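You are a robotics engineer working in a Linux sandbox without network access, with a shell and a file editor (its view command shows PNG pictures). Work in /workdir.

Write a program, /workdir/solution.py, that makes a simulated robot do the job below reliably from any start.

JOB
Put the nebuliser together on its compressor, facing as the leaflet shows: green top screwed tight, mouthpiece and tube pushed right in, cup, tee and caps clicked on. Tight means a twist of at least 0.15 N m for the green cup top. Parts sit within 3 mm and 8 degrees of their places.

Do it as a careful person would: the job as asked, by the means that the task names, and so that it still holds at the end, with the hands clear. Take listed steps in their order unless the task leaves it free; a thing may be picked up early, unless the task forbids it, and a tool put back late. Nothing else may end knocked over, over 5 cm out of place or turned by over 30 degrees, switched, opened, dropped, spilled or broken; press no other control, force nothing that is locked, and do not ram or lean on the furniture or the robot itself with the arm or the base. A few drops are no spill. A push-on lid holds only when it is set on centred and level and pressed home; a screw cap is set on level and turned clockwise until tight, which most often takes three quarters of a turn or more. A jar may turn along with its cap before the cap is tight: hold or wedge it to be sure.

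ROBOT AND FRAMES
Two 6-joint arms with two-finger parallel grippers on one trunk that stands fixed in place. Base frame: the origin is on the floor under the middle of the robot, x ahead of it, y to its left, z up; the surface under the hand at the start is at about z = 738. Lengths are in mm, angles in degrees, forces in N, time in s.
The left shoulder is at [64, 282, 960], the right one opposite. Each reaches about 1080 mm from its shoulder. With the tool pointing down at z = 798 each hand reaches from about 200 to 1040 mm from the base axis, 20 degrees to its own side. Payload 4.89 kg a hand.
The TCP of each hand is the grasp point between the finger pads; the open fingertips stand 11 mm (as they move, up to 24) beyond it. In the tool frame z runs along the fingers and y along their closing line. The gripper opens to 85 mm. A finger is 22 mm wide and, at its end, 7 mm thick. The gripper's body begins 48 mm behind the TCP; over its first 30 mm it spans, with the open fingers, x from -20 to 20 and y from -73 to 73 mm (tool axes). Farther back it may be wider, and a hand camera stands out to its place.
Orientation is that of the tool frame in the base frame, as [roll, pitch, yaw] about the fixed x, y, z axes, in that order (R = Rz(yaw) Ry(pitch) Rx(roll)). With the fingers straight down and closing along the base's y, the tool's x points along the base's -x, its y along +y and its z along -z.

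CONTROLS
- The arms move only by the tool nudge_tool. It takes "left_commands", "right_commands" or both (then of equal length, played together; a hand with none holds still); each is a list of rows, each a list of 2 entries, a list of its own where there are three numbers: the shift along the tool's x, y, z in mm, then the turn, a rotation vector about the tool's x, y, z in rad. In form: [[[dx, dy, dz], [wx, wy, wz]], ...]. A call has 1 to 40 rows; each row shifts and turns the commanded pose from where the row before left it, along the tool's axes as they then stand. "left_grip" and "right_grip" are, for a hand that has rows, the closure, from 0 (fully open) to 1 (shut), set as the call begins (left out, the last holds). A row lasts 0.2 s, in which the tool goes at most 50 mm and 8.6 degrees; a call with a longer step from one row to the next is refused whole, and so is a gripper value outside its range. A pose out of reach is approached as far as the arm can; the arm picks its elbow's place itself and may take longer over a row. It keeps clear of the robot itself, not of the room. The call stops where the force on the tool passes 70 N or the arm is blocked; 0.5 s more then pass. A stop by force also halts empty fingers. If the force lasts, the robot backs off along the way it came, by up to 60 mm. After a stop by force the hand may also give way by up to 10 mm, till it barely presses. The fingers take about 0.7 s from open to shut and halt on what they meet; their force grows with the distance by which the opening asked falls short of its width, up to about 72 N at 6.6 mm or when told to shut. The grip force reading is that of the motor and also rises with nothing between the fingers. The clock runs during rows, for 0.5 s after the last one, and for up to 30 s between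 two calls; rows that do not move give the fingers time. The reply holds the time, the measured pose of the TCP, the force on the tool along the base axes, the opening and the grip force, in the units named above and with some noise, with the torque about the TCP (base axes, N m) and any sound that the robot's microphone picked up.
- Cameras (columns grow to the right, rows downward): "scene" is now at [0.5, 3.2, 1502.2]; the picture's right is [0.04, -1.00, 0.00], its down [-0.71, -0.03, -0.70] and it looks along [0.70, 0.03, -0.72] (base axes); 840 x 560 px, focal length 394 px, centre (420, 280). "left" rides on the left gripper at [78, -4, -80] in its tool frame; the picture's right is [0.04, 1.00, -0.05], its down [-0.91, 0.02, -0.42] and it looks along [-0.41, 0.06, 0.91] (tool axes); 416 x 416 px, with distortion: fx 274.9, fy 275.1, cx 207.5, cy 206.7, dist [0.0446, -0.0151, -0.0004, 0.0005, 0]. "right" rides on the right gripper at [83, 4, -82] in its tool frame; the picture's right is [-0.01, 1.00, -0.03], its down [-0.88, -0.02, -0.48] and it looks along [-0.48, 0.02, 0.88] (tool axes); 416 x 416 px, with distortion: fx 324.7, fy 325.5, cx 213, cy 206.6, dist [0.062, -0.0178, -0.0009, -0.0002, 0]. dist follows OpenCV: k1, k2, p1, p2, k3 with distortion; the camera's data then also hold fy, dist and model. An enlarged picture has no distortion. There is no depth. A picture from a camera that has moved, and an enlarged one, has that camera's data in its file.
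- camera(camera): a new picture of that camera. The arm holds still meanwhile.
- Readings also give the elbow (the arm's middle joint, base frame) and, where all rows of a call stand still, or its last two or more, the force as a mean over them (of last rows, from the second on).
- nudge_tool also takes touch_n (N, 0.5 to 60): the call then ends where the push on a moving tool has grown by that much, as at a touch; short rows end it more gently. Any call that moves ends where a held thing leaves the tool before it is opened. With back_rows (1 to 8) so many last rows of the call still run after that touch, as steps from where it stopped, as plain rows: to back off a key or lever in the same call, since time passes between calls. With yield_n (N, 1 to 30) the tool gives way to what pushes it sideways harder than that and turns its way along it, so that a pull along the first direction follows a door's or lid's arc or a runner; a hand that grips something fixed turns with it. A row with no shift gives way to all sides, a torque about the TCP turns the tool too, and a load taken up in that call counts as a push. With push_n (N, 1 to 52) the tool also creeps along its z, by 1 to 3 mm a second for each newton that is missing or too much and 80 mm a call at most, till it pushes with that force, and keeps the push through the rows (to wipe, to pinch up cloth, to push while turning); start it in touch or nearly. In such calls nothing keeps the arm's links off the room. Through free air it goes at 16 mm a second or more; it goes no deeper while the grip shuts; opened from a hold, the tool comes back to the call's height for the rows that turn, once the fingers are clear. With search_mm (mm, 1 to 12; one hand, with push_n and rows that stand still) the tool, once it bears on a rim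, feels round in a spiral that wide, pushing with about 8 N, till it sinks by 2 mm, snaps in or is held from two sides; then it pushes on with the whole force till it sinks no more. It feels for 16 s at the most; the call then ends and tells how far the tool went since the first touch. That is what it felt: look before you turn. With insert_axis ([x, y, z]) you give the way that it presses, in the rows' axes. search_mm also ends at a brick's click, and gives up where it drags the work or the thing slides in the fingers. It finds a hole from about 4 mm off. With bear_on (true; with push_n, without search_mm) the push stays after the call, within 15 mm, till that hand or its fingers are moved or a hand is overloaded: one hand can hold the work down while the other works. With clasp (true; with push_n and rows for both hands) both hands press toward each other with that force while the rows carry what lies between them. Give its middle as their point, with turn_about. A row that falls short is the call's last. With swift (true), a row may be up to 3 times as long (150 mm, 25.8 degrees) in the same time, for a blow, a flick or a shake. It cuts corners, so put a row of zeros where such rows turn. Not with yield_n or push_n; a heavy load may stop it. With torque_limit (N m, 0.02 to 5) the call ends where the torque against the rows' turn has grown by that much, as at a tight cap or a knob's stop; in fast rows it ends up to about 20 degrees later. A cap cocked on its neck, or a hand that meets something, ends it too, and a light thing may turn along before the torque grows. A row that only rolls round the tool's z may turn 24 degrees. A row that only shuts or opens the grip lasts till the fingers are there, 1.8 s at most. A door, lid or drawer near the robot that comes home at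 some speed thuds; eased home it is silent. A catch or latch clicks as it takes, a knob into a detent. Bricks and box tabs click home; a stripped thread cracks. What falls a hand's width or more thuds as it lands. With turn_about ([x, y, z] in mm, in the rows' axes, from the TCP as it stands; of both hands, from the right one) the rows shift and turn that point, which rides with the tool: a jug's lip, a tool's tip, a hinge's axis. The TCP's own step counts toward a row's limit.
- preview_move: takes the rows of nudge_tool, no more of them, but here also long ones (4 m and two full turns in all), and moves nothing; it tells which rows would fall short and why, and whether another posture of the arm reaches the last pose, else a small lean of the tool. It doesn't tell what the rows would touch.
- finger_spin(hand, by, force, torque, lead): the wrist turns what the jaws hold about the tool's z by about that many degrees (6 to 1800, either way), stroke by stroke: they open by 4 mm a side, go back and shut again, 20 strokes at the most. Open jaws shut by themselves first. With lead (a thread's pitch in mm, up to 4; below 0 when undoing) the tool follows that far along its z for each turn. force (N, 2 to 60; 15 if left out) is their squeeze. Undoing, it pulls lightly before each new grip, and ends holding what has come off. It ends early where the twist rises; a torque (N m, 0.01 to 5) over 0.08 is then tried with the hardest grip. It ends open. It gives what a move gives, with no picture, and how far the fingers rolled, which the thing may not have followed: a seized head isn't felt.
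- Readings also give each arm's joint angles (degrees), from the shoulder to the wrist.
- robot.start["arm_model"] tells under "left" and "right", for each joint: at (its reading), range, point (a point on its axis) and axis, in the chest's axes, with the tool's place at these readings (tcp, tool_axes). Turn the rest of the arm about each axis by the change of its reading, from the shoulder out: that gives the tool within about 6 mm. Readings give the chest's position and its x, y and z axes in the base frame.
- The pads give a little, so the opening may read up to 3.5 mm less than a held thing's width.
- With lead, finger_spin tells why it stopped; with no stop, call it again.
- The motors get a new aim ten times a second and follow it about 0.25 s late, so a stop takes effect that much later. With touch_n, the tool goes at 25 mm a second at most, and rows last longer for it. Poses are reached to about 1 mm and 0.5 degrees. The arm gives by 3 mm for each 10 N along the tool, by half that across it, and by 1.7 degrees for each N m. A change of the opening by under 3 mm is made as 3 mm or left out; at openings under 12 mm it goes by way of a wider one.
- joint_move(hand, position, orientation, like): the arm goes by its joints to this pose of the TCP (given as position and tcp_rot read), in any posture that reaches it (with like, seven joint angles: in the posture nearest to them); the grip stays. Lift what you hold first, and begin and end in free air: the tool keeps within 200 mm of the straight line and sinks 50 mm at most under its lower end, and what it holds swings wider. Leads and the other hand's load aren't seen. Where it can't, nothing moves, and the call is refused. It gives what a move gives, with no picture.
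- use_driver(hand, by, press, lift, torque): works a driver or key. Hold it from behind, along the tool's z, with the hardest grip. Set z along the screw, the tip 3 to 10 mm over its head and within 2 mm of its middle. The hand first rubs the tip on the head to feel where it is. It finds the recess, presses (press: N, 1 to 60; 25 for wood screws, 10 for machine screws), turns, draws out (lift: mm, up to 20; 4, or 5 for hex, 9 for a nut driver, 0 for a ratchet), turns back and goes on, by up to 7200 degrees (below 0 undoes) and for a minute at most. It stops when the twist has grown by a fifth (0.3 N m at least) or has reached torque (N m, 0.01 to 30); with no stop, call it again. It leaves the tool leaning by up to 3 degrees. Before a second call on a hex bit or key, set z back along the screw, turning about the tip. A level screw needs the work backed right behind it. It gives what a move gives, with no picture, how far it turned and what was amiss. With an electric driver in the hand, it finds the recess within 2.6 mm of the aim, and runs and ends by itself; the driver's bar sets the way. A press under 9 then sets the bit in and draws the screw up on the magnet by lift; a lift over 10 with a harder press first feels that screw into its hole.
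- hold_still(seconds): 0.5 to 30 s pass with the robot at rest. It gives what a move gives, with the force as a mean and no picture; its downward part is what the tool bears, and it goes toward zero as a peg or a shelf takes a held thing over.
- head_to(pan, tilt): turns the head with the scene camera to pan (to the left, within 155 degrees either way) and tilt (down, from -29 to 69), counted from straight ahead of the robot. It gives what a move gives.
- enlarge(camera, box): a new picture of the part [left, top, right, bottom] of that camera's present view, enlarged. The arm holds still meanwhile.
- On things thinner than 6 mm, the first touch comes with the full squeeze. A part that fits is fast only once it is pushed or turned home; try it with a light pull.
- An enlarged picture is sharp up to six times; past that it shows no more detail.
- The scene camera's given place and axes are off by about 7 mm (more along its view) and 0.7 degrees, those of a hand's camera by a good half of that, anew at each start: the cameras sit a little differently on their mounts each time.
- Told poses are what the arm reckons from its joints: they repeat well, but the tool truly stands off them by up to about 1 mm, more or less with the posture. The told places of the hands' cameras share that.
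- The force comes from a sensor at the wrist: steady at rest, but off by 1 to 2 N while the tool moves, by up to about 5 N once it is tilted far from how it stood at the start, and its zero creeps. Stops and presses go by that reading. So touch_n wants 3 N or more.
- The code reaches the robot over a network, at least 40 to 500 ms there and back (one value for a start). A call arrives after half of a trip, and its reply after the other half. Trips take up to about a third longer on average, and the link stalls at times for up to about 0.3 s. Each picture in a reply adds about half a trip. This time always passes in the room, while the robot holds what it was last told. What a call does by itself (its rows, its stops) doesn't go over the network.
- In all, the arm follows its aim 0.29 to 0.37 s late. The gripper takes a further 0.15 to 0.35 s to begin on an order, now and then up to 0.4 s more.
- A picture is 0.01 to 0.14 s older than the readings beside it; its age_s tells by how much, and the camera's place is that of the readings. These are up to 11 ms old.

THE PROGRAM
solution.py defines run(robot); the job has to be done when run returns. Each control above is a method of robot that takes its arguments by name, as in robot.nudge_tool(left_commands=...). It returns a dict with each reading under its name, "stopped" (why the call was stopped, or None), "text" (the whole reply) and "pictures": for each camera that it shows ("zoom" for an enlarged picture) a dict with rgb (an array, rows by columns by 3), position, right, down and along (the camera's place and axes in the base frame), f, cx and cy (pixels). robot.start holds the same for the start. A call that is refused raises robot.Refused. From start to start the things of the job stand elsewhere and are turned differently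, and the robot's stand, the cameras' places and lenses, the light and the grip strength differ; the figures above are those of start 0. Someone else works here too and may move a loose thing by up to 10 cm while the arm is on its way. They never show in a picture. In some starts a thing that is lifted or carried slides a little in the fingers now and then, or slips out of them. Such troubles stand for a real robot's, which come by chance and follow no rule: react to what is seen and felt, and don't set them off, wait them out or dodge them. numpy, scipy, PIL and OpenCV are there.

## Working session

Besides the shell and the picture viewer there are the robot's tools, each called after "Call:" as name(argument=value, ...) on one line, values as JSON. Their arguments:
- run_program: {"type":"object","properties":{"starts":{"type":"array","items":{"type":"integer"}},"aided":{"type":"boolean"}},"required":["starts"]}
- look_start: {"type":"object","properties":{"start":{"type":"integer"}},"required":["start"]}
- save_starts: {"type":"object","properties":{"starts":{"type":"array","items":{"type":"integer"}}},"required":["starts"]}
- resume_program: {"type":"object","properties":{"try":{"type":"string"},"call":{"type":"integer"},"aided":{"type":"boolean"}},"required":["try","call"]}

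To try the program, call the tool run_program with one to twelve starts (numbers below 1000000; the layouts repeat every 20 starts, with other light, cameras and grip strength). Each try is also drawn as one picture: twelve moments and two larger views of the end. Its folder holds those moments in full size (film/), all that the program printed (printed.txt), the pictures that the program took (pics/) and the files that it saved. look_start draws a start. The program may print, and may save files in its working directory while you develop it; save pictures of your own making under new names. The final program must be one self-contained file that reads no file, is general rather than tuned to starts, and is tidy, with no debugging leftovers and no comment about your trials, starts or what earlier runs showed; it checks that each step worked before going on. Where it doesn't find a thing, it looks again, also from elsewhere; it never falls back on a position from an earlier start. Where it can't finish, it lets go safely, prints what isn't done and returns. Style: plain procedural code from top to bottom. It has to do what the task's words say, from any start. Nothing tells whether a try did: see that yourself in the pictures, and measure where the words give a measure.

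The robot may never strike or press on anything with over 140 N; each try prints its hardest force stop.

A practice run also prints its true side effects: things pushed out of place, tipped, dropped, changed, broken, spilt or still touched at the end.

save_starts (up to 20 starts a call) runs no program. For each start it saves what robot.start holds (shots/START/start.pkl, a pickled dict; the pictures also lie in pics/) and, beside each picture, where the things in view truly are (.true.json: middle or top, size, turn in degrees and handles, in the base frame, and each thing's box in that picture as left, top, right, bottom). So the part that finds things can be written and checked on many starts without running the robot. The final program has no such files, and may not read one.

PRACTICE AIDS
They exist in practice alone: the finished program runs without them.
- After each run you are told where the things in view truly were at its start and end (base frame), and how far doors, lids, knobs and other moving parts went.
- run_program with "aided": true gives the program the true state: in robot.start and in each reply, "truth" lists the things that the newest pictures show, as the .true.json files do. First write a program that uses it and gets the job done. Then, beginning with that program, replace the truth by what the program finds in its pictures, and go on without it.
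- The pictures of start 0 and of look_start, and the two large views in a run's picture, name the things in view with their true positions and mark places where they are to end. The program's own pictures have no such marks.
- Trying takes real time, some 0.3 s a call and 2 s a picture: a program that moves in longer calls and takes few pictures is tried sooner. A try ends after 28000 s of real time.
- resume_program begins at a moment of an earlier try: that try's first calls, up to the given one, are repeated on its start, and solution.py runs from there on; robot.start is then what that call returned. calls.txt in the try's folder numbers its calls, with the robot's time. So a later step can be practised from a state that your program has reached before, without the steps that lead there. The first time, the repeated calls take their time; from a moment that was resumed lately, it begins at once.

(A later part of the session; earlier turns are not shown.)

```bash
cd /workdir && cat dev/p5_run.py dev/dbg.py dev/off.py ed.py b.sh; cat /tmp/t3.py
```

```text
# ---------------------------------------------------------------- the job

def begin(robot):
    job.clear()
    job.update({'robot': robot, 'readings': robot.start, 'scale': 1.0, 'table': 738.0, 'measured': False, 'snaps': 0,
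                'poses': {}, 'done': [], 'held': dict.fromkeys(HANDS), 'tare': {}, 'table colour': {},
                'camera error': {camera: np.zeros(6) for camera in HANDS + ('scene',)}})
    job['table top'] = block(EX * 600, np.eye(3), [200, 350, 2000])
    job['room'] = {'table': block(UP * (job['table'] - 50), np.eye(3), [1500, 1500, 50])}
    job['shapes'] = {name: make_shape(name) for name in [*SEATS, 'compressor', 'rack']}
    job['arm'] = {hand: arm_lengths(hand) for hand in HANDS}
    job['aim'] = {hand: tool_pose(hand) for hand in HANDS}
    job['lens'] = {camera: as_shot(camera, picture) for camera, picture in robot.start['pictures'].items()}
    job['mount'] = {hand: compose(inverse(tool_pose(hand)), job['lens'][hand]['told']) for hand in HANDS}


def survey():
    """Empty the hands and see where everything is."""
    for hand in HANDS:
        if job['held'][hand]:
            put_aside(hand)
    scene = overview()
    if not job['measured']:
        find_room(scene)
        find_compressor(scene)
        find_room(scene)
        if 'leaflet' in job['room']:
            middle, axes, half, _ = job['room']['leaflet']
            find_leaflet(wide_view(middle - axes[:, 2] * half[2] - EX * 40))
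        find_rack(scene)
        job['poses'].update({name: seat_of(name) for name in job['done']})
        job['measured'] = True
    take_stock(scene)


def put_on(name, fussy):
    snaps, again = job['snaps'], started(name)
    if name == 'top' or name in SIDEWAYS:
        if again:
            way = plan(name, lambda T: [job['poses'][name]], True)
            if not way:
                raise Setback(f'no hand can get at the {name}')
            take(name, *way[:3])
        hand = way[0] if again else bring(name, fussy)
        if name in SIDEWAYS:
            push_in(hand, again)
        else:
            slide_on(hand)
            screw(hand)
        let_go(hand)
    else:
        if not again:
            hand = bring(name, fussy)
            slide_on(hand)
            let_go(hand)
        if again or name in CLICKING and job['snaps'] == snaps:
            press(name)
    inspect(name)
    job['done'].append(name)
    job['shapes']['compressor'] = make_shape('compressor')


def run(robot):
    begin(robot)
    call('head_to', pan=0, tilt=48)
    for name in SEATS:
        for attempt in range(8):
            try:
                if attempt or not job['measured']:
                    survey()
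                if name not in job['poses']:
                    raise Setback(f'the {name} is not found')
                put_on(name, attempt < 3)
                break
            except (Setback, robot.Refused) as setback:
                print(f'{name}: {setback}')
        if name not in job['done']:
            break
    for hand in HANDS:
        with suppress(Setback, robot.Refused):
            if job['held'][hand]:
                put_aside(hand)
        with suppress(Setback, robot.Refused):
            rest(hand)
    left = [name for name in SEATS if name not in job['done']]
    print('Not put on: ' + ', '.join(left) if left else 'The nebuliser is put together.')
# ---- development only
import pickle, time as _time
np.set_printoptions(precision=2,suppress=True,linewidth=170)
TN={'felt filter':'filter','blue jet baffle':'baffle','filter cover':'cover','orange valve cap':'cap','nebuliser cup':'cup','green cup top':'top','white tee piece':'tee','mouthpiece':'mouthpiece','ribbed tube':'tube','nebuliser compressor':'compressor'}
STD=('left_','right_','time_s','chest','head pan','left joints','right joints')
def extra(r): return ' | '.join(l for l in r['text'].split('\n') if not l.startswith(STD))
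def rep(tag,hand,r):
    print(tag,reading(hand,'position'),'F',reading(hand,'wrist_force'),'T',reading(hand,'wrist_torque'),'gap',reading(hand,'finger_gap'),reading(hand,'finger_force'),'::',extra(r))
def dump(fn):
    pickle.dump({k:v for k,v in job.items() if k not in('robot','shapes')},open(fn,'wb'))

_send=send
def send(hand,poses,**o):
    r=_send(hand,poses,**o)
    d=tool_pose(hand)[0]-poses[-1][0]
    if not o and norm(d)>2.5: print('OFF',hand,len(poses),d,np.degrees(rotvec(tool_pose(hand)[1]@poses[-1][1].T)),r[hand+'_joint angles'],extra(r))
    return r
def resume(robot,fn):
    import sys; sys.stdout=open('log.txt','w',buffering=1)
    job.update(pickle.load(open(fn,'rb'))); job['robot']=robot
    job['shapes'] = {name: make_shape(name) for name in [*SECTIONS, 'compressor']}
    call('hold_still',seconds=.5); job['aim']={h:tool_pose(h) for h in HANDS}

SAVED=[]
def slim(s): return {k:(np.clip(v,0,255).astype('u1') if k=='rgb' else v) for k,v in s.items() if k!='log'}
def fat(s): return dict(s,log=cv2.GaussianBlur(np.log(s['rgb'].astype(np.float32) + 20), (0, 0), 1.0))
def tilt_yaw(R): return round(angle(R[:,2],UP)),round(np.degrees(np.arctan2(R[1,0],R[0,0])))
def wrap(fn,after):
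    f=globals()[fn]
    def g(*a,**k):
        t=_time.process_time(); r=f(*a,**k); after(r,_time.process_time()-t,*a,**k); return r
    globals()[fn]=g
def _rec(r,t,name,shots,point,reach):
    print('   rec',name,shots[0]['camera'],len(shots),point.round(),'->',middle_of(name,r[0]).round(1),tilt_yaw(r[0][1]),'%.2f col %.2f %.1fs'%(r[1],colour_share(name,r[0],shots),t))
    if len(shots)>1: SAVED.append(('rec',name,[slim(s) for s in shots],point,reach,r))
wrap('recognise',_rec)
wrap('overview',lambda r,t:SAVED.append(('scene',slim(r))))
wrap('wide_view',lambda r,t,p:SAVED.append(('wide',slim(r))))
def _cal(r,t,shots,sp): print('cal %.2f %.1fs'%(r,t),'%.4f'%job['scale'],job['poses']['compressor'][0],*[job['camera error'][h]*[1,1,1,57,57,57] for h in HANDS]); SAVED.append(('cal',[slim(s) for s in shots]))
wrap('calibrate',_cal)

def _sv(tag,shots): SAVED.append((tag,job['readings']['time_s'],[slim(s) for s in shots]))
def _rel(name,pose):
    P,R=compose(inverse(seat_of(name)),pose); return '%s ax %s yaw %.1f'%(P.round(1),np.degrees(R[:2,2]).round(1),(np.degrees(np.arctan2(R[1,0],R[0,0]))+90)%180-90)
def _fit(r,t,name,pose,shots,*a,**k):
    import sys; f=sys._getframe(2); who=f.f_code.co_name
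    if who[0]=='<': who=f.f_back.f_code.co_name
    if who in('recognise','<module>'): return
    if who=='see_again': who=f.f_back.f_code.co_name
    h=shots[0]['camera']; A=tool_pose(h)[1] if name in SEATS and h!='scene' else np.eye(3)
    print('   fit',who,name,'d',((r[0][0]-pose[0])@A).round(1),np.degrees(rotvec(r[0][1]@pose[1].T)@A).round(1),'%.2f'%r[1],_rel(name,r[0]) if who=='inspect' else '')
    SAVED.append(('fit',who,name,pose,r,[slim(s) for s in shots],job['readings']['time_s'],list(job['done']),job['poses']['compressor'],A))
wrap('fit',_fit)
NC=[0]
def _call(r,t,c,**k):
    NC[0]+=1
    if c=='nudge_tool' and extra(r).strip(): print('   !',NC[0],extra(r)[:200])
wrap('call',_call)
def _plan(r,t,name,goals,seating):
    if not r: return print('  plan',name,seating,'none %.1fs'%t)
    h,g,wd,goal=r; ih=compose(inverse(job['poses'][name]),backed(g,-tip_reach(wd)))
    print('  plan',NC[0],name,'seat' if seating else 'transfer',h,'lean %.0f>%.0f'%(lean_of(g[1]),lean_of(goal[1]@ih[1])),'tip',ih[0].round(1),'room %.1f'%room_for(h,name,g,wd+10))
wrap('plan',_plan)
wrap('close_on',lambda r,t,h,n,g,w:print('  grip',n,'%.1f'%(reading(h,'finger_gap')-w),reading(h,'finger_force')))
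wrap('advance',lambda r,t,h,g,way,most,b:print('  adv',NC[0],most,'short %.1f F %.1f aside %.1f'%(r,-felt(h)@way,norm(np.cross(felt(h),way)))))
wrap('roll',lambda r,t,h,d,s,**k:print('    roll',d,'T %.2f z %.1f'%(twist(h),tool_pose(h)[0][2]-way_home(h)[0][0][2]),felt(h).round(1)))
wrap('brace',lambda r,t,h,p:print('  brace',r,h,tool_pose(h)[1][:,2]))
wrap('put_on',lambda r,t,n,f:(print('DONE',n,NC[0],job['readings']['time_s']),dump(f'job_{n}.pkl')))
_run=run
def run(robot):
    import sys; sys.stdout=open('log.txt','w',buffering=1)
    try: _run(robot)
    finally:
        job['saved']=SAVED; dump('job.pkl')
        sys.__stdout__.write(''.join(l for l in open('log.txt') if l.split(':')[0] in SEATS or l.startswith(('Not','The'))))
import pickle,json,time,sys
sys.path.insert(0,'/workdir')
from mont import mont
for f in 'p0_head p1_arm p2_fit p3_find p4_hand p5_run dbg'.split(): exec(compile(open(f'/workdir/dev/{f}.py').read(),f,'exec'))
class Fake: pass
def load(s):
    r=Fake(); r.start=pickle.load(open(f'/workdir/shots/{s}/start.pkl','rb')); begin(r)
    T={}
    for c in('scene','right','left'):
        for t in json.load(open(f'/workdir/shots/{s}/pics/000_{c}.true.json'))['things']: T[TN.get(t['name'],t['name'])]=t
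    return T
def yaw_of(R): return np.degrees(np.arctan2(R[1,0],R[0,0]))
def rep(p,*pairs):
    p='/workdir/dev/'+p+'.py'; s=open(p).read()
    for a,b in zip(pairs[::2],pairs[1::2]):
        assert s.count(a)==1,(s.count(a),a); s=s.replace(a,b)
    open(p,'w').write(s)
def fn(p,name,new):
    import re
    p='/workdir/dev/'+p+'.py'; s=open(p).read(); a=s.index('\ndef '+name+'(')+1
    m=re.search(r'\n\n\n(?=\S|$)',s[a:]); b=a+m.end() if m else len(s)
    open(p,'w').write(s[:a]+(new.strip('\n')+'\n\n\n' if new else '')+s[b:])
cd /workdir; cat dev/p[0-9]_*.py dev/dbg.py $(for e in "$@"; do echo dev/$e.py; done) > solution.py
exec(open('/workdir/dev/off.py').read())
for s in (0,6):
    load(s); job.update(pickle.load(open(f'runs/016_start{s}/job.pkl','rb'))); job['aim']={h:resting_pose(h) for h in HANDS}
    job['poses']['rack']={0:(np.array([851,-331,738.]),turn(UP,-94)),6:(np.array([757,-362,748.]),turn(UP,-119))}[s]
    for n in SEATS:
        job['poses'][n]=straightened(n,job['poses'][n])
        for k in range(3):
            t=time.time(); w=plan_seating(n); h,g,wd,goal=w or plan_transfer(n)
            ih=compose(inverse(job['poses'][n]),backed(g,-tip_reach(wd)))
            print(s,n,'seat' if w else 'transfer',h,'lean %.0f -> %.0f'%(lean_of(g[1]),lean_of(goal[1]@ih[1])),'tip',ih[0].round(1),'room %.1f'%room_for(h,n,g,wd+10),'%.1fs'%(time.time()-t))
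            job['poses'][n]=goal
            if w: break
        job['done'].append(n)
```

```bash
cd /workdir && grep -v "^   rec .* scene" runs/017_start8/log.txt | cut -c1-170 | grep -v "roll 30" | head -250
```

```text
cal 0.67 0.7s 0.9662 [616.08  82.77 799.6 ] [-3.2   0.03 -2.52 -0.29  0.36 -0.1 ] [ 3.09 -1.56  3.65  0.28 -0.4  -0.04]
   fit find_rack rack d [-11.3   2.3   0. ] [ 0.  -0.  -1.7] 0.42 
   fit find_rack rack d [-11.3   2.1   0. ] [ 0.  -0.  -1.7] 0.67 
   fit find_rack rack d [-16.3  -3.2  -0. ] [-0.   0.  -3.2] 0.17 
   rec cap left 2 [792. 349. 732.] -> [781.7 344.8 738. ] (3, 0) 0.79 col 0.79 0.2s
   rec top left 2 [774. 104. 732.] -> [762.  102.6 750.4] (0, -3) 0.78 col 0.49 0.5s
   rec baffle left 2 [421. 235. 732.] -> [415.6 233.5 754. ] (0, -1) 0.82 col 0.48 0.2s
   rec tube right 2 [ 805. -229.  732.] -> [ 790.1 -225.7  744.8] (90, 174) 0.76 col 0.78 1.4s
   rec filter right 2 [ 736. -310.  732.] -> [ 721.5 -305.   742.6] (0, 0) 0.79 col 0.73 0.2s
   rec tee left 2 [558. 246. 732.] -> [551.1 243.5 745.7] (101, 81) 0.76 col 0.82 1.1s
   rec mouthpiece right 2 [ 528. -307.  732.] -> [ 517.8 -302.5  744.9] (101, -52) 0.81 col 0.91 0.8s
   rec cup left 2 [452. 174. 732.] -> [447.  172.7 750.1] (90, -82) 0.71 col 0.68 0.3s
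   rec cover right 2 [ 463. -195.  732.] -> [ 454.8 -192.1  744.8] (0, 51) 0.82 col 0.41 0.3s
  plan 108 filter seat right lean 0>0 tip [-0.  -0.  11.3] room 8.0
   fit take filter d [ 0.2 -0.   0. ] [-0.  0.  0.] 0.78 
  grip filter -2.7 16.7
   fit take filter d [ 0.3  0.7 -0. ] [-0.   0.   0.1] 0.68 
   fit has_slid filter d [-0.2 -0.2  0. ] [-0.3 -0.8 -0. ] 0.60 
   fit follow_compressor compressor d [0.  0.2 0. ] [ 0. -0.  0.] 0.76 
   fit follow_compressor compressor d [0.  0.2 0. ] [ 0. -0.  0.] 0.76 
OFF right 1 [-1.55 -0.11  3.1 ] [-0.19  0.13  0.22] [25.0, 38.2, 0.0, 83.9, 121.7, 90.0, -5.0] 
OFF right 1 [-1.53  0.04  4.5 ] [-0.19  0.13  0.22] [25.0, 38.2, 0.0, 84.0, 121.8, 90.0, -5.0] 
  adv 136 7 short 8.6 F 10.9 aside 3.5
   ! 138 the right tool went since the first touch: [1.3, 5.8, 0.0]
OFF right 1 [ 1.16 -0.02  3.  ] [ 0.1  -0.17  0.  ] [25.2, 39.1, 0.0, 83.7, 122.7, 89.9, -5.0] 
OFF right 1 [ 1.48 -0.02  4.5 ] [ 0.11 -0.4   0.  ] [25.3, 39.0, 0.0, 83.9, 123.0, 90.0, -4.9] 
  adv 141 14 short 1.0 F 15.5 aside 4.2
OFF right 1 [ 2.32 -0.35 -2.13] [ 0.06 -0.31 -0.1 ] [25.2, 39.0, 0.0, 83.9, 122.8, 90.0, -4.9] 
   fit follow_compressor compressor d [ 0.5  0.4 -0. ] [-0.  0. -0.] 0.42 
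   fit follow_compressor compressor d [3.3 3.8 0. ] [ 0.  -0.  -0.7] 0.70 
   fit inspect filter d [ 0.9 -0.8  0.3] [ 0.3 -0.  -0.4] 0.76 [0.2 0.1 0.6] ax [ 0.2 -0.3] yaw -59.1
   fit inspect filter d [ 0.1 -0.  -0.6] [ 0.2 -0.1 -0.4] 0.76 [0.2 0.  0.6] ax [ 0.2 -0.3] yaw -59.1
DONE filter 152 282.7
  plan 153 cover seat right lean 0>0 tip [-0.   0.   4.6] room 8.0
   fit take cover d [-0.2  0.2  0. ] [ 0. -0. -0.] 0.83 
  grip cover -0.3 52.3
   fit take cover d [ 0.6  0.5 -0. ] [ 0.  -0.   0.1] 0.80 
   fit has_slid cover d [-0.2 -0.4  0.1] [ 0.3 -0.7 -0.1] 0.80 
   fit follow_compressor compressor d [0.2 0.  0. ] [ 0.  -0.  -0.1] 0.67 
   fit follow_compressor compressor d [0.2 0.  0. ] [ 0.  -0.  -0.1] 0.67 
  adv 193 7 short 2.4 F 7.5 aside 2.2
OFF right 1 [ 1.01 -0.52  2.53] [ 0.31  0.06 -0.1 ] [25.1, 38.1, 0.0, 83.3, 121.4, 89.8, -4.6] 
OFF right 1 [ 0.81 -0.42  3.93] [ 0.27 -0.07 -0.1 ] [25.2, 38.1, 0.0, 83.5, 121.7, 89.9, -4.6] 
OFF right 1 [ 1.01 -0.32  5.33] [ 0.22  0.01 -0.1 ] [25.1, 38.2, 0.0, 83.3, 121.5, 89.9, -4.6] 
OFF right 1 [ 1.01 -0.32  6.83] [ 0.27 -0.07 -0.1 ] [25.2, 38.1, 0.0, 83.4, 121.7, 89.9, -4.6] 
OFF right 1 [ 0.91 -0.32  8.23] [ 0.32 -0.16 -0.1 ] [25.2, 38.1, 0.0, 83.5, 121.8, 89.9, -4.6] 
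OFF right 1 [ 1.01 -0.32  9.63] [ 0.24 -0.21 -0.1 ] [25.2, 38.1, 0.0, 83.5, 121.8, 89.9, -4.6] 
OFF right 1 [ 1.11 -0.32 11.03] [ 0.24 -0.21 -0.1 ] [25.2, 38.2, 0.0, 83.5, 121.8, 90.0, -4.6] 
OFF right 1 [ 1.26 -0.2  12.53] [ 0.24 -0.21 -0.1 ] [25.2, 38.2, 0.0, 83.4, 121.8, 90.0, -4.6] 
OFF right 1 [ 1.6  -0.04 14.03] [ 0.24 -0.21 -0.1 ] [25.2, 38.2, 0.0, 83.4, 121.8, 90.0, -4.6] 
   ! 218 heard: snap
OFF right 1 [ 1.3  -0.37 14.83] [ 0.32 -0.16 -0.1 ] [25.1, 38.2, 0.0, 83.6, 121.9, 89.9, -4.6] heard: snap
  adv 218 56 short -0.7 F 29.6 aside 4.4
OFF right 3 [ 1.79 -0.01  4.47] [ 0.28 -0.3  -0.1 ] [25.2, 38.1, 0.0, 83.7, 122.1, 90.0, -4.6] 
   ! 220 stopped in row 1 (right hand): the held thing left the tool; the commanded pose is now the measured one
   ! 221 stopped in row 3 (right hand): the held thing left the tool; the commanded pose is now the measured one
OFF right 3 [ -0.4  -0.2 -12.8] [0. 0. 0.] [25.2, 36.2, 0.0, 82.3, 118.5, 89.9, -4.6] stopped in row 3 (right hand): the held thing left the tool; the commanded pose is n
   fit follow_compressor compressor d [ 0.  -0.2  0. ] [ 0.   0.  -0.2] 0.30 
   fit follow_compressor compressor d [ 0.  -0.4  0. ] [ 0.   0.  -0.6] 0.30 
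cover: the compressor is not where it was
cal 0.47 1.1s 0.9426 [620.1   86.43 800.06] [-2.37  0.24  0.31 -0.27  0.17 -0.16] [ 2.   -0.59  3.03  0.52 -0.28 -0.04]
cover: the compressor is not measured well
OFF left 9 [-2.8  -1.2   0.53] [-0.2  0.2  0.2] [2.8, -20.0, 0.0, 104.8, 84.6, 89.8, 2.9] 
cal 0.50 1.2s 0.9536 [619.79  86.85 799.7 ] [-2.91 -0.02 -0.25 -0.33  0.29 -0.22] [ 1.85 -0.6   2.56  0.54 -0.21 -0.06]
   fit find_rack rack d [-8.1  2.7  0. ] [-0.  -0.  -1.7] 0.26 
   fit find_rack rack d [-7.9  3.5  0. ] [-0.  -0.  -1.6] 0.53 
   fit find_rack rack d [-11.5   1.8  -0. ] [ 0.   0.  -1.2] 0.22 
OFF right 1 [0.04 0.62 2.74] [-0.04 -0.14  0.2 ] [25.4, 38.1, 0.0, 83.6, 121.8, 90.1, -4.8] 
OFF right 1 [0.04 0.62 4.14] [-0.04 -0.14  0.2 ] [25.4, 38.2, 0.0, 83.6, 121.9, 90.1, -4.8] 
OFF right 1 [0.18 0.63 5.64] [ 0.1  -0.17  0.2 ] [25.3, 38.1, 0.0, 83.7, 122.0, 90.0, -4.9] 
OFF right 1 [0.32 0.55 7.14] [ 0.01 -0.22  0.2 ] [25.4, 38.2, 0.0, 83.6, 121.9, 90.1, -4.8] 
OFF right 1 [0.5  0.6  8.64] [ 0.11 -0.4   0.2 ] [25.4, 38.1, 0.0, 83.9, 122.3, 90.1, -4.8] 
OFF right 1 [ 0.5   0.6  10.14] [ 0.11 -0.4   0.2 ] [25.4, 38.1, 0.0, 83.9, 122.3, 90.1, -4.8] 
OFF right 1 [ 0.5   0.6  11.54] [ 0.11 -0.4   0.2 ] [25.4, 38.1, 0.0, 83.9, 122.4, 90.1, -4.8] 
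OFF right 1 [ 0.5   0.6  13.04] [ 0.11 -0.4   0.2 ] [25.4, 38.1, 0.0, 83.9, 122.4, 90.1, -4.8] 
OFF right 1 [ 0.66  0.62 14.44] [ 0.11 -0.4   0.2 ] [25.4, 38.1, 0.0, 83.9, 122.4, 90.1, -4.8] 
OFF right 1 [ 0.9   0.8  15.94] [ 0.11 -0.4   0.2 ] [25.4, 38.1, 0.0, 83.9, 122.4, 90.1, -4.8] 
OFF right 1 [ 1.19  0.91 17.44] [ 0.03 -0.45  0.2 ] [25.4, 38.1, 0.0, 83.9, 122.4, 90.1, -4.8] 
OFF right 1 [ 1.44  1.04 18.94] [ 0.13 -0.62  0.2 ] [25.4, 38.1, 0.0, 84.0, 122.6, 90.2, -4.8] 
OFF right 1 [ 1.64  1.18 20.44] [ 0.04 -0.67  0.2 ] [25.4, 38.1, 0.0, 84.0, 122.6, 90.2, -4.8] 
OFF right 1 [ 1.88  1.36 21.94] [ 0.04 -0.67  0.2 ] [25.4, 38.1, 0.0, 84.0, 122.6, 90.2, -4.8] 
OFF right 1 [ 2.15  1.53 23.34] [ 0.04 -0.67  0.2 ] [25.4, 38.1, 0.0, 84.0, 122.6, 90.2, -4.8] 
OFF right 1 [ 2.42  1.66 24.84] [ 0.23 -0.79  0.2 ] [25.4, 38.0, 0.0, 84.2, 122.9, 90.1, -4.8] 
OFF right 1 [ 2.6   1.71 26.34] [ 0.23 -0.79  0.2 ] [25.4, 38.0, 0.0, 84.2, 123.0, 90.1, -4.8] 
OFF right 1 [ 2.83  1.79 27.84] [ 0.23 -0.79  0.2 ] [25.4, 38.0, 0.0, 84.2, 123.0, 90.1, -4.8] 
  adv 334 56 short -0.8 F 56.5 aside 3.8
OFF right 6 [3.29 1.93 7.9 ] [ 0.28 -0.88  0.2 ] [25.4, 37.8, 0.0, 84.5, 123.2, 90.1, -4.8] 
OFF right 2 [1.23 0.6  2.64] [ 0.11 -0.4   0.2 ] [25.4, 37.9, 0.0, 84.1, 122.4, 90.1, -4.8] 
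   ! 339 stopped in row 3 (right hand): the held thing left the tool; the commanded pose is now the measured one
OFF right 3 [ -0.3  -0.2 -13.7] [-0.05  0.09 -0.  ] [25.4, 36.0, 0.0, 82.7, 118.8, 90.1, -4.8] stopped in row 3 (right hand): the held thing left the tool; the commanded 
   fit follow_compressor compressor d [-0.6  0.4 -0. ] [-0.  -0.   0.2] 0.27 
   fit follow_compressor compressor d [-0.6 -0.3  0. ] [ 0.   0.  -1.1] 0.35 
   fit inspect cover d [-0.1 -2.6  1.2] [ 0.2 -0.  -0.2] 0.77 [0.2 3.8 1.2] ax [ 0.1 -0.4] yaw 0.7
   fit inspect cover d [ 0.6 -3.7 -1.4] [ 0.2 -0.  -0.2] 0.77 [0.2 3.8 1.2] ax [ 0.1 -0.4] yaw 0.7
cover: the cover is not right home
OFF left 10 [-3.04 -0.77 -1.4 ] [0.16 0.48 0.2 ] [25.8, 36.0, 0.0, 82.1, 117.6, 89.9, -4.0] 
OFF left 2 [-2.84 -0.97 -1.4 ] [0.11 0.4  0.2 ] [25.8, 37.9, 0.0, 83.5, 121.0, 90.0, -4.0] 
OFF left 1 [-2.92 -0.65 -1.28] [0.12 0.51 0.3 ] [25.6, 37.9, 0.0, 83.3, 120.8, 90.0, -4.2] 
OFF left 1 [-2.58 -0.52 -1.49] [0.15 0.66 0.4 ] [25.6, 38.0, 0.0, 83.1, 120.8, 90.0, -4.2] 
OFF left 3 [-2.58 -0.52 -1.49] [0.15 0.66 0.4 ] [25.6, 38.0, 0.0, 83.1, 120.8, 90.0, -4.2] 
OFF left 1 [-2.58 -0.42 -0.99] [0.15 0.66 0.4 ] [25.6, 38.1, 0.0, 83.2, 120.9, 90.0, -4.2] 
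OFF left 1 [-2.58 -0.52  1.71] [0.14 0.44 0.4 ] [25.6, 38.2, 0.0, 83.4, 121.4, 90.0, -4.2] 
OFF left 1 [-2.58 -0.52  3.21] [0.14 0.44 0.4 ] [25.6, 38.2, 0.0, 83.4, 121.4, 90.0, -4.2] 
OFF left 1 [-2.58 -0.52  4.61] [0.14 0.44 0.4 ] [25.6, 38.2, 0.0, 83.4, 121.4, 90.0, -4.2] 
OFF left 1 [-2.37 -0.68  6.01] [0.14 0.44 0.4 ] [25.6, 38.2, 0.0, 83.4, 121.5, 90.0, -4.2] 
OFF left 1 [-2.25 -0.86  7.51] [0.04 0.27 0.4 ] [25.6, 38.1, 0.0, 83.5, 121.7, 90.0, -4.2] 
OFF left 1 [-2.15 -1.05  8.91] [0.12 0.22 0.4 ] [25.6, 38.1, 0.0, 83.6, 121.8, 90.1, -4.2] 
OFF left 1 [-2.1  -1.18 10.41] [-0.01  0.18  0.4 ] [25.6, 38.1, 0.0, 83.7, 121.9, 89.9, -4.2] 
OFF left 1 [-2.1  -1.18 11.91] [-0.01  0.18  0.4 ] [25.6, 38.1, 0.0, 83.7, 122.0, 89.9, -4.2] 
OFF left 1 [-1.91 -1.23 13.31] [-0.01  0.18  0.4 ] [25.6, 38.1, 0.0, 83.7, 122.0, 89.9, -4.2] 
OFF left 1 [-1.65 -1.33 14.81] [-0.06  0.09  0.4 ] [25.6, 38.1, 0.0, 83.7, 122.0, 89.9, -4.2] 
OFF left 1 [-1.41 -1.48 16.31] [-0.11  0.01  0.4 ] [25.6, 38.0, 0.0, 83.8, 122.2, 90.0, -4.2] 
OFF left 1 [-1.28 -1.61 17.81] [-0.03 -0.04  0.4 ] [25.6, 38.1, 0.0, 83.9, 122.3, 90.0, -4.2] 
OFF left 1 [-1.1  -1.77 19.31] [-0.03 -0.04  0.4 ] [25.6, 38.1, 0.0, 83.9, 122.3, 90.0, -4.2] 
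OFF left 1 [-0.88 -1.98 20.71] [-0.03 -0.04  0.4 ] [25.6, 38.1, 0.0, 83.9, 122.3, 90.0, -4.2] 
OFF left 1 [-0.57 -2.22 22.21] [-0.08 -0.13  0.4 ] [25.6, 38.0, 0.0, 84.0, 122.5, 90.0, -4.2] 
OFF left 1 [-0.57 -2.12 23.71] [-0.16 -0.08  0.4 ] [25.6, 38.0, 0.0, 84.0, 122.5, 89.9, -4.3] 
OFF left 1 [-0.32 -2.2  25.21] [-0.21 -0.17  0.4 ] [25.6, 38.0, 0.0, 84.1, 122.7, 89.9, -4.2] 
OFF left 1 [-0.15 -2.28 26.71] [-0.26 -0.25  0.4 ] [25.6, 38.0, 0.0, 84.1, 122.7, 90.0, -4.2] 
  adv 381 56 short -0.4 F 57.7 aside 3.4
OFF left 6 [-0.19 -2.05  6.54] [-0.21 -0.17  0.4 ] [25.6, 37.7, 0.0, 84.3, 122.6, 89.9, -4.2] 
OFF left 2 [-2.51 -1.13  1.61] [-0.14  0.37  0.4 ] [25.5, 37.7, 0.0, 84.2, 122.0, 89.8, -4.3] 
OFF left 1 [-2.76 -1.3  -0.3 ] [-0.17  0.5   0.4 ] [25.5, 37.8, 0.0, 84.0, 121.8, 89.7, -4.3] 
   ! 385 stopped in row 1 (left hand): the held thing left the tool; the commanded pose is now the measured one
OFF left 1 [-2.77 -0.96 -0.8 ] [-0.17  0.5   0.4 ] [25.5, 37.7, 0.0, 84.0, 121.6, 89.7, -4.3] stopped in row 1 (left hand): the held thing left the tool; the commanded po
   fit follow_compressor compressor d [0.6 0.1 0. ] [ 0.  -0.   0.7] 0.57 
   fit follow_compressor compressor d [0.6 0.3 0. ] [ 0.  -0.   0.4] 0.56 
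   fit inspect cover d [ 1.8  0.6 -0. ] [ 0.5 -0.   0.8] 0.79 [0.5 1.9 0.9] ax [-0.3 -0.2] yaw -0.2
   fit inspect cover d [-1.6 -1.2 -0.7] [ 0.6 -0.   0.8] 0.79 [0.5 1.9 0.9] ax [-0.3 -0.2] yaw -0.2
DONE cover 393 638.5
  plan cup True none 0.1s
  plan 394 cup transfer left lean 39>54 tip [-0.7 -2.7 24.9] room 8.0
   fit take cup d [-1.3  0.8  1.2] [-0.   0.  -0.1] 0.71 
  grip cup -0.8 46.2
   fit take cup d [1.1 0.  0.5] [0.1 1.6 0.2] 0.74 
   fit has_slid cup d [-0.7  0.1  0.6] [0.  2.3 0.1] 0.81 
  adv 421 2.5 short -1.7 F 3.1 aside 1.3
   rec cup left 2 [640. 380. 733.] -> [642.1 378.9 754.9] (1, -3) 0.80 col 0.65 0.4s
  plan 432 cup seat left lean 0>0 tip [-0.  -0.  15.9] room 8.0
   fit take cup d [-0.8  0.3 -0. ] [-0.  0. -0.] 0.01 
cup: the cup is not where it was
   rec cup left 2 [715. 313. 733.] -> [709.7 311.5 755.1] (0, -3) 0.81 col 0.61 0.3s
  plan 451 cup seat left lean 0>0 tip [-0.   0.  15.9] room 8.0
   fit take cup d [ 0.1  0.3 -0. ] [-0.  -0.   0.6] 0.82 
  grip cup -0.5 48.7
   fit take cup d [ 0.6  0.6 -0. ] [ 0.  -0.   0.6] 0.73 
   fit has_slid cup d [-1.1  0.1  0.2] [ 0.1 -0.4  0. ] 0.73 
   fit has_slid cup d [-11.5   0.1   3. ] [-0.  -8.6 -0. ] 0.58 
cup: the cup slid in the fingers
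OFF left 1 [ 1.43 -1.72  1.27] [0.16 0.04 0.57] [22.2, 26.3, 0.0, 109.4, 127.2, 90.8, -5.0] 
OFF left 1 [ 1.43 -1.72  1.27] [0.16 0.04 0.57] [22.2, 26.3, 0.0, 109.4, 127.2, 90.8, -5.0] 
   fit has_slid cup d [-0.5 -0.  -0.1] [ 0.1 -1.   0. ] 0.55 
OFF left 2 [ 1.63 -1.62  1.17] [0.16 0.04 0.57] [22.2, 28.8, 0.0, 110.1, 130.5, 90.8, -5.0] 
OFF left 3 [ 1.53 -1.52  1.27] [0.16 0.04 0.57] [22.2, 28.8, 0.0, 110.1, 130.5, 90.8, -5.0] 
OFF left 1 [ 1.53 -1.82  1.27] [0.16 0.04 0.57] [22.2, 29.1, 0.0, 110.2, 130.9, 90.8, -5.0] 
OFF left 1 [ 1.63 -1.82  0.77] [0.16 0.04 0.57] [22.2, 29.3, 0.0, 110.3, 131.1, 90.8, -5.0] 
OFF left 1 [ 1.33 -1.92  1.07] [0.16 0.04 0.57] [22.2, 30.0, 0.0, 110.4, 131.9, 90.8, -5.0] 
OFF left 1 [ 1.43 -1.92  2.57] [0.16 0.04 0.57] [22.2, 30.0, 0.0, 110.4, 132.0, 90.8, -5.0] 
  adv 486 2.5 short -3.4 F 3.4 aside 1.1
OFF left 1 [ 1.49 -1.98  1.39] [0.16 0.04 0.57] [22.2, 30.0, 0.0, 110.4, 132.0, 90.8, -5.0] 
   rec cup left 2 [500. 100. 733.] -> [491.6 102.8 755.2] (0, -3) 0.81 col 0.60 0.4s
  plan 503 cup seat left lean 0>0 tip [-0.   0.  15.9] room 8.0
   fit take cup d [0.  0.2 0. ] [ 0.  -0.   0.6] 0.80 
  grip cup -0.5 49.3
   fit take cup d [0.3 1.  0. ] [ 0.  -0.   0.5] 0.74 
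   fit has_slid cup d [-0.2 -0.1  0.2] [-0.2 -0.9  0. ] 0.71 
   fit follow_compressor compressor d [ 0.2 -0.2  0. ] [-0.  -0.   1.5] 0.69 
   fit follow_compressor compressor d [ 0.2 -0.2  0. ] [-0.  -0.   1.5] 0.69 
OFF left 1 [-0.27  0.6   3.04] [0.06 0.04 0.05] [18.9, 31.5, 0.0, 94.8, 126.4, 90.1, -7.4] 
  adv 537 7 short 2.1 F 8.1 aside 3.8
OFF left 1 [-0.03  0.04  3.27] [-0.05 -0.09  0.1 ] [18.9, 29.1, 0.0, 93.3, 122.4, 90.0, -10.9] 
OFF left 1 [0.22 0.05 4.77] [-0.05 -0.09  0.1 ] [18.9, 29.1, 0.0, 93.2, 122.4, 90.0, -10.9] 
OFF left 1 [ 0.49 -0.15  6.17] [-0.05 -0.09 -0.  ] [18.9, 29.1, 0.0, 93.2, 122.4, 90.0, -11.0] 
OFF left 1 [ 0.45 -0.29  7.67] [-0.01 -0.22  0.1 ] [18.9, 29.0, 0.0, 93.4, 122.6, 90.1, -10.9] 
OFF left 1 [ 0.67 -0.11  9.07] [-0.2  -0.35 -0.  ] [18.9, 29.0, 0.0, 93.5, 122.8, 89.9, -11.0] 
OFF left 1 [ 0.57 -0.41 10.57] [-0.06 -0.31  0.  ] [18.9, 29.0, 0.0, 93.5, 122.8, 90.0, -10.9] 
OFF left 1 [ 0.87 -0.25 11.97] [-0.2  -0.35 -0.  ] [18.8, 29.0, 0.0, 93.5, 122.9, 89.9, -11.0] 
OFF left 1 [ 1.19 -0.34 13.47] [-0.2  -0.35 -0.  ] [18.8, 29.0, 0.0, 93.5, 122.9, 89.9, -11.1] 
OFF left 1 [ 1.69 -0.29 15.07] [-0.2  -0.35 -0.  ] [18.8, 29.0, 0.0, 93.5, 123.0, 89.9, -11.1] 
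OFF left 1 [ 1.84 -0.38 16.57] [-0.3  -0.52 -0.  ] [18.8, 29.0, 0.0, 93.7, 123.2, 89.9, -11.0] 
OFF left 1 [ 2.11 -0.5  18.07] [-0.21 -0.57  0.  ] [18.8, 29.0, 0.0, 93.7, 123.3, 89.9, -11.0] 
OFF left 1 [ 2.42 -0.74 19.47] [-0.21 -0.57  0.  ] [18.8, 29.0, 0.0, 93.7, 123.3, 89.9, -11.0] 
OFF left 1 [ 2.55 -1.   20.97] [-0.23 -0.79  0.  ] [18.9, 28.9, 0.0, 93.9, 123.5, 90.0, -11.0] 
OFF left 1 [ 2.8  -0.93 22.37] [-0.36 -0.83  0.  ] [18.8, 28.9, 0.0, 94.0, 123.7, 89.9, -11.1] 
   ! 564 heard: snap
OFF left 1 [ 2.33 -1.2  22.77] [-0.23 -0.79  0.  ] [18.9, 29.0, 0.0, 94.0, 123.7, 90.1, -11.0] heard: snap
  adv 564 56 short 0.9 F 47.9 aside 5.5
OFF left 5 [ 3.23 -1.15  5.83] [-0.35 -0.61 -0.  ] [18.8, 28.8, 0.0, 94.1, 123.6, 89.8, -11.0] 
   fit follow_compressor compressor d [-0.1  0.3  0. ] [-0.  -0.   0.1] 0.55 
   fit follow_compressor compressor d [1.9 0.6 0. ] [ 0.  -0.  -1.1] 0.50 
   fit inspect cup d [ 0.4 -0.9  1. ] [ 0.6 -0.5  1.2] 0.69 [ 0.1 -0.3  1.1] ax [-0.2 -0.4] yaw -76.2
   fit inspect cup d [ 0.1  0.  -1.1] [ 0.5 -0.4  0.7] 0.69 [ 0.1 -0.3  1. ] ax [-0.2 -0.3] yaw -75.7
DONE cup 575 883.0
  plan 576 baffle seat left lean 0>0 tip [-0.   0.  31.7] room 8.0
   fit take baffle d [-0.2  0.2 -0. ] [ 0.  -0.   0.1] 0.82 
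  grip baffle 0.3 56.9
   fit take baffle d [ 0.   0.8 -0. ] [-0.  -0.   0.2] 0.82 
   fit has_slid baffle d [-0.3  0.1  0. ] [ 0.4 -0.7  0. ] 0.81 
   fit follow_compressor compressor d [ 0.6 -0.4  0. ] [-0.  -0.  -0.2] 0.67 
   fit follow_compressor compressor d [ 0.6 -0.4  0. ] [-0.  -0.  -0.2] 0.67 
OFF left 1 [-1.54 -0.77 -1.85] [ 0.03  0.04 -0.32] [19.0, 27.0, 0.0, 90.8, 117.5, 90.0, -10.9] 
OFF left 1 [-1.78 -1.28 -1.44] [ 0.04  0.05 -0.39] [19.0, 26.9, 0.0, 90.7, 117.4, 90.0, -10.9] 
OFF left 1 [-1.64 -0.49  3.12] [ 0.19  0.09 -0.47] [18.9, 28.0, 0.0, 91.6, 119.2, 90.0, -11.0] 
  adv 615 7 short 19.1 F 10.9 aside 1.5
OFF left 1 [-1.62 -0.37 -1.87] [ 0.05  0.06 -0.47] [18.9, 27.9, 0.0, 91.8, 119.4, 90.0, -11.0] 
   ! 618 the left tool went since the first touch: [-1.3, 0.2, -18.1] | stopped in row 5 (left hand): it sank and bears again, or is held from two sides; the commanded po
OFF left 1 [0.1 0.  3. ] [ 0.09 -0.05 -0.  ] [18.9, 29.0, 0.0, 93.2, 122.1, 90.0, -10.9] 
OFF left 1 [ 0.1 -0.1  4.5] [ 0.09 -0.05 -0.  ] [18.9, 29.0, 0.0, 93.2, 122.1, 90.0, -10.9] 
OFF left 1 [ 0.27 -0.16  6.  ] [ 0.09 -0.05 -0.1 ] [18.9, 29.0, 0.0, 93.2, 122.1, 90.0, -11.0] 
OFF left 1 [ 0.45 -0.26  7.5 ] [ 0.09 -0.05 -0.1 ] [18.9, 29.0, 0.0, 93.2, 122.1, 90.0, -11.0] 
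  adv 623 14 short 0.8 F 16.0 aside 3.2
   fit follow_compressor compressor d [-0.3  0.4  0. ] [-0.  0.  0.] 0.65 
   fit follow_compressor compressor d [3.5 1.1 0. ] [-0.  -0.  -2.4] 0.54 
   fit inspect baffle d [-0.  -0.7 -0.2] [-0.1  0.   0.1] 0.79 [ 0.2 -1.   1. ] ax [ 0.1 -0.2] yaw -75.2
   fit inspect baffle d [ 0.8  0.3 -1.2] [-0.1  0.   0.1] 0.79 [ 0.2 -1.   1. ] ax [ 0.1 -0.2] yaw -75.2
DONE baffle 634 961.3
  plan 635 top seat left lean 0>0 tip [-0.   0.   1.8] room 8.0
   fit take top d [-0.1  0.1 -0. ] [-0.  -0.   0.3] 0.80 
  grip top 0.7 66.0
   fit take top d [0.7 0.3 0. ] [-0.  -0.   0.8] 0.79 
   fit has_slid top d [-0.6  0.   0.2] [-0.  -0.9  0. ] 0.80 
   fit follow_compressor compressor d [-0.  -0.1  0. ] [-0. -0. -0.] 0.72 
   fit follow_compressor compressor d [-0.  -0.1  0. ] [-0. -0. -0.] 0.71 
OFF left 1 [-0.96  1.03  2.61] [ 0.1   0.29 -0.01] [19.1, 29.7, 0.0, 93.3, 122.5, 90.5, -7.9] 
  adv 677 7 short 3.7 F 7.0 aside 2.7
OFF left 1 [ 0.37 -0.59 -3.02] [-0.05 -0.09 -0.  ] [19.1, 29.3, 0.0, 94.4, 124.4, 90.4, -98.1] 
OFF left 1 [ 0.04 -0.79 -3.63] [0. 0. 0.] [19.1, 29.4, 0.0, 94.3, 124.4, 90.4, -98.1] 
    roll -180 T 0.00 z 3.3 [ 0.  -0.1  0.3]
OFF left 1 [ 0.03  0.61 -2.49] [0.05 0.09 0.  ] [19.2, 30.2, 0.0, 92.7, 121.7, 90.7, -97.8] 
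OFF left 1 [-0.01  0.88 -3.76] [0.09 0.18 0.  ] [19.2, 30.2, 0.0, 92.6, 121.6, 90.7, -97.8] 
    roll -180 T 0.01 z 2.1 [ 0.3 -0.2  0.3]
   ! 703 stopped in row 10 (left hand): the torque grew by the amount asked; the commanded pose is now the measured one
    roll 1 T 0.40 z 0.7 [-0.4 -0.4  0. ]
    roll 1 T 0.49 z 0.7 [0.5 0.  0.5]
   fit follow_compressor compressor d [ 0.5 -0.2  0. ] [-0.   0.  -1.2] 0.53 
   fit follow_compressor compressor d [6.9 1.  0. ] [-0.   0.  -5.7] 0.46 
   fit inspect top d [ 0.7  0.  -0.2] [ 0.8 -0.5  0.2] 0.82 [ 0.1 -0.6  0.8] ax [-0.1 -0.2] yaw 21.9
   fit inspect top d [ 0.4  0.2 -0.9] [ 0.8 -0.5  0.1] 0.82 [ 0.1 -0.6  0.8] ax [-0.1 -0.2] yaw 21.9
DONE top 714 1108.2
OFF left 8 [2.5  2.8  0.25] [-0.  -0.3 -0.8] [2.2, -19.8, 0.0, 104.7, 85.3, 90.0, 1.4] 
  plan tee True none 0.0s
  plan tee False none 0.0s
  plan 715 tee transfer left lean 0>0 tip [ 0.  -4.9 31. ] room 8.0
   fit take tee d [-0.4  0.2  0. ] [ 0. -0.  0.] 0.76 
  grip tee 0.6 65.8
   fit take tee d [0.3 0.2 0.3] [ 0. -0. -0.] 0.72 
OFF left 2 [ 1.89  2.09 -0.29] [-0.13 -0.1  -0.86] [3.2, 19.0, 0.0, 127.7, 146.6, 90.2, -6.3] 
OFF left 1 [ 1.99  1.89 -0.39] [-0.13 -0.1  -0.86] [3.3, 19.1, 0.0, 127.6, 146.5, 90.2, -6.3] 
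OFF left 1 [ 1.99  1.89 -0.39] [-0.13 -0.1  -0.86] [3.3, 19.1, 0.0, 127.6, 146.5, 90.2, -6.3] 
   fit has_slid tee d [-0.6  0.4  0.4] [ 0.1 -0.3  0. ] 0.74 
```

```bash
cd /workdir && grep -v "^   rec .* scene\|^OFF\|roll 30" runs/017_start8/log.txt | cut -c1-150 | sed -n '/DONE top/,$p' | grep -v "left the tool" | head -110
```

```text
DONE top 714 1108.2
  plan tee True none 0.0s
  plan tee False none 0.0s
  plan 715 tee transfer left lean 0>0 tip [ 0.  -4.9 31. ] room 8.0
   fit take tee d [-0.4  0.2  0. ] [ 0. -0.  0.] 0.76 
  grip tee 0.6 65.8
   fit take tee d [0.3 0.2 0.3] [ 0. -0. -0.] 0.72 
   fit has_slid tee d [-0.6  0.4  0.4] [ 0.1 -0.3  0. ] 0.74 
  adv 741 2.5 short -1.4 F 3.9 aside 0.6
   rec tee left 2 [500. 260. 733.] -> [502.5 261.5 745.9] (101, 80) 0.77 col 0.83 1.1s
  plan tee True none 0.0s
  plan 751 tee transfer left lean 60>41 tip [ 0.  -3.3 23.2] room 8.0
   fit take tee d [-0.2  0.3 -0.3] [ 0.1 -0.  -0. ] 0.80 
  grip tee 1.2 66.4
   fit take tee d [-0.2  0.1  0.9] [ 1.  -1.8  0.6] 0.77 
   fit has_slid tee d [-0.2 -0.3  0.5] [ 0.3 -0.7  0.1] 0.77 
  adv 773 2.5 short -0.2 F 5.6 aside 1.6
   rec tee left 2 [500. 260. 733.] -> [499.7 259.  759.9] (0, 111) 0.78 col 0.67 1.0s
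  plan 783 tee seat left lean 0>0 tip [-0.   0.  21.5] room 8.0
   fit take tee d [-0.2  0.2 -0. ] [ 0.  -0.  -0.1] 0.78 
  grip tee 1.2 66.0
   fit take tee d [ 0.7 -0.4  0. ] [ 0.  -0.  -0.1] 0.76 
   fit has_slid tee d [-0.5 -0.1  0.2] [ 0.5 -0.4  0.4] 0.74 
   fit follow_compressor compressor d [ 0.2 -0.1  0. ] [-0.  -0.  -0.1] 0.73 
   fit follow_compressor compressor d [ 0.2 -0.1  0. ] [-0.  -0.  -0.1] 0.73 
  adv 810 7 short 16.4 F 7.6 aside 1.3
   ! 813 the left tool went since the first touch: [-0.5, 0.2, -13.6] | stopped in row 5 (left hand): it sank and bears again, or is held from two sid
  adv 818 14 short 2.4 F 15.6 aside 3.9
   ! 845 heard: snap
  adv 845 56 short 1.6 F 45.1 aside 4.1
   fit follow_compressor compressor d [-0.1  0.2  0. ] [-0.  0.  0.] 0.55 
   fit follow_compressor compressor d [-0.1  0.3  0. ] [-0.  0. -0.] 0.55 
   fit inspect tee d [-0.4 -1.3  1.2] [0.4 0.4 0.5] 0.73 [ 0.4 -0.8  1.6] ax [-0.   0.4] yaw -0.4
   fit inspect tee d [ 0.6  0.1 -1.7] [0.4 0.4 0.5] 0.73 [ 0.4 -0.8  1.6] ax [-0.   0.4] yaw -0.4
tee: the tee is not right home
  adv 890 56 short 1.8 F 56.5 aside 4.0
   fit follow_compressor compressor d [0.1 0.1 0. ] [-0.   0.   0.1] 0.55 
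   fit follow_compressor compressor d [0.2 0.1 0. ] [-0.  0.  0.] 0.55 
   fit inspect tee d [ 0.3 -0.  -0.1] [-0.   0.4  0.1] 0.73 [ 0.5 -0.8  1.6] ax [-0.1  0.4] yaw -0.5
   fit inspect tee d [ 0.7  0.  -1.8] [-0.   0.4  0.2] 0.73 [ 0.5 -0.8  1.6] ax [-0.1  0.4] yaw -0.5
tee: the tee is not right home
  adv 933 56 short 1.4 F 57.1 aside 3.2
   fit follow_compressor compressor d [-0.1 -0.1  0. ] [-0.   0.  -0.1] 0.55 
   fit follow_compressor compressor d [-0.1 -0.1  0. ] [-0.   0.  -0.1] 0.55 
   fit inspect tee d [0.1 0.1 0.3] [-0.3  0.5 -0.1] 0.72 [ 0.3 -0.8  1.3] ax [0.  0.6] yaw -0.3
   fit inspect tee d [ 0.6  0.1 -1.5] [-0.3  0.5 -0.1] 0.72 [ 0.3 -0.8  1.3] ax [0.  0.6] yaw -0.3
tee: the tee is not right home
  adv 977 56 short 1.5 F 57.1 aside 0.8
   fit follow_compressor compressor d [0.2 0.  0. ] [-0.  0.  0.] 0.56 
   fit follow_compressor compressor d [0.3 0.  0. ] [-0.   0.  -0.1] 0.55 
   fit inspect tee d [ 0.3  0.1 -0.4] [ 0.   0.4 -0. ] 0.74 [ 0.4 -0.9  1.7] ax [-0.1  0.3] yaw -0.3
   fit inspect tee d [ 0.7  0.1 -1.8] [ 0.   0.4 -0. ] 0.74 [ 0.4 -0.9  1.7] ax [-0.1  0.3] yaw -0.3
tee: the tee is not right home
  adv 1025 56 short 1.5 F 57.3 aside 3.1
   fit follow_compressor compressor d [-0.2 -0.2  0. ] [-0.   0.   0.1] 0.55 
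   fit follow_compressor compressor d [-0.2 -0.2  0. ] [-0.  0. -0.] 0.55 
   fit inspect tee d [-0.   0.1  0.4] [-0.2  0.5  0. ] 0.74 [ 0.3 -0.7  1.3] ax [0.  0.6] yaw -0.3
   fit inspect tee d [ 0.5  0.2 -1.4] [-0.2  0.5  0. ] 0.74 [ 0.2 -0.7  1.3] ax [0.  0.6] yaw -0.3
DONE tee 1036 1533.7
  plan 1037 cap seat left lean 0>0 tip [-0.  -0.   1.8] room 8.0
   fit take cap d [-0.   0.2 -0. ] [0.  0.  0.2] 0.81 
  grip cap -0.1 48.7
   fit take cap d [ 0.7  0.  -0. ] [0.  0.  0.1] 0.79 
   fit has_slid cap d [-1.3 -0.1  0. ] [ 0.  -0.2  0. ] 0.79 
   fit has_slid cap d [-2.8 -0.   1.2] [ 0. -7.  0.] 0.76 
cap: the cap slid in the fingers
   fit has_slid cap d [-0.3 -0.6  0. ] [ 0.1 -0.   0. ] 0.77 
  adv 1071 2.5 short -2.1 F 7.4 aside 1.8
   rec cap left 2 [500. 260. 733.] -> [499.3 259.2 738.8] (1, -1) 0.81 col 0.87 0.1s
  plan 1088 cap seat left lean 0>0 tip [-0.   0.   1.8] room 8.0
   fit take cap d [0.5 0.3 0. ] [-0.  -0.   0.3] 0.81 
  grip cap 0.2 49.6
   fit take cap d [0.7 0.4 0. ] [-0.   0.   0.2] 0.77 
   fit has_slid cap d [-0.2  0.4  0.1] [-0.1  0.5  0. ] 0.74 
   fit follow_compressor compressor d [ 0.4 -0.6  0. ] [-0.  0. -0.] 0.65 
   fit follow_compressor compressor d [ 0.4 -0.6  0. ] [-0.   0.  -0.1] 0.65 
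  adv 1118 7 short 9.3 F 8.5 aside 5.8
   ! 1121 the left tool went since the first touch: [-4.8, 1.2, 0.0]
   ! 1124 heard: snap
  adv 1124 14 short 3.2 F 15.5 aside 5.7
   fit follow_compressor compressor d [-0.1  0.3  0. ] [ 0.  -0.  -0.5] 0.45 
   fit follow_compressor compressor d [-4.3  0.3  0. ] [-0.   0.   2.1] 0.66 
   fit inspect cap d [-0.4 -1.3  0.4] [-0.1  0.5  0.5] 0.79 [ 0.6 -1.1  2.7] ax [-0.1  0.3] yaw 87.4
   fit inspect cap d [ 0.8  0.  -2.8] [-0.1  0.5  0.6] 0.79 [ 0.6 -1.1  2.7] ax [-0.1  0.3] yaw 87.4
cap: the cap is not right home
  adv 1174 56 short 1.6 F 58.8 aside 3.9
   fit follow_compressor compressor d [0.2 0.1 0. ] [-0.   0.  -0.1] 0.66 
   fit follow_compressor compressor d [0.2 0.1 0. ] [-0.   0.  -0.1] 0.66 
   fit inspect cap d [ 0.1 -0.1 -0.2] [0.4 0.2 0.6] 0.80 [ 0.7 -1.2  2.8] ax [-0.2  0.1] yaw 86.7
   fit inspect cap d [ 0.9 -0.  -3. ] [0.4 0.2 0.5] 0.80 [ 0.7 -1.2  2.8] ax [-0.2  0.1] yaw 86.8
cap: the cap is not right home
  adv 1218 56 short 1.3 F 58.7 aside 3.7
   fit follow_compressor compressor d [-0.2 -0.1  0. ] [-0.   0.   0.1] 0.66 
   fit follow_compressor compressor d [-0.2 -0.1  0. ] [-0.   0.   0.1] 0.66 
   fit inspect cap d [-0.2 -0.2  0.1] [0.4 0.1 0.6] 0.79 [ 0.7 -1.   2.7] ax [-0.1 -0. ] yaw 86.1
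   fit inspect cap d [ 0.7 -0.2 -2.9] [0.4 0.1 0.6] 0.79 [ 0.7 -1.   2.7] ax [-0.1 -0. ] yaw 86.1
cap: the cap is not right home
  adv 1262 56 short 1.3 F 56.6 aside 3.5
   fit follow_compressor compressor d [0.2 0.1 0. ] [-0.  0.  0.] 0.65 
   fit follow_compressor compressor d [0.2 0.1 0. ] [-0.  0.  0.] 0.65 
   fit inspect cap d [ 0.1  0.1 -0. ] [0.4 0.1 0.6] 0.80 [ 0.7 -1.1  2.7] ax [-0.1 -0. ] yaw 85.5
   fit inspect cap d [ 0.8 -0.1 -2.9] [0.4 0.1 0.5] 0.80 [ 0.7 -1.1  2.7] ax [-0.1 -0. ] yaw 85.5
cap: the cap is not right home
  adv 1307 56 short 1.3 F 57.7 aside 3.9
   fit follow_compressor compressor d [-0.2 -0.   0. ] [-0.  0.  0.] 0.66 
   fit follow_compressor compressor d [-0.2  0.   0. ] [-0.  0.  0.] 0.66 
   fit inspect cap d [ 0.1 -0.   0.1] [0.4 0.3 0.6] 0.80 [ 0.7 -1.2  2.7] ax [-0.2  0.2] yaw 84.8
   fit inspect cap d [ 0.9 -0.  -2.9] [0.3 0.3 0.5] 0.80 [ 0.7 -1.2  2.7] ax [-0.2  0.2] yaw 84.9
cap: the cap is not right home
  adv 1354 56 short 1.5 F 56.8 aside 3.1
```

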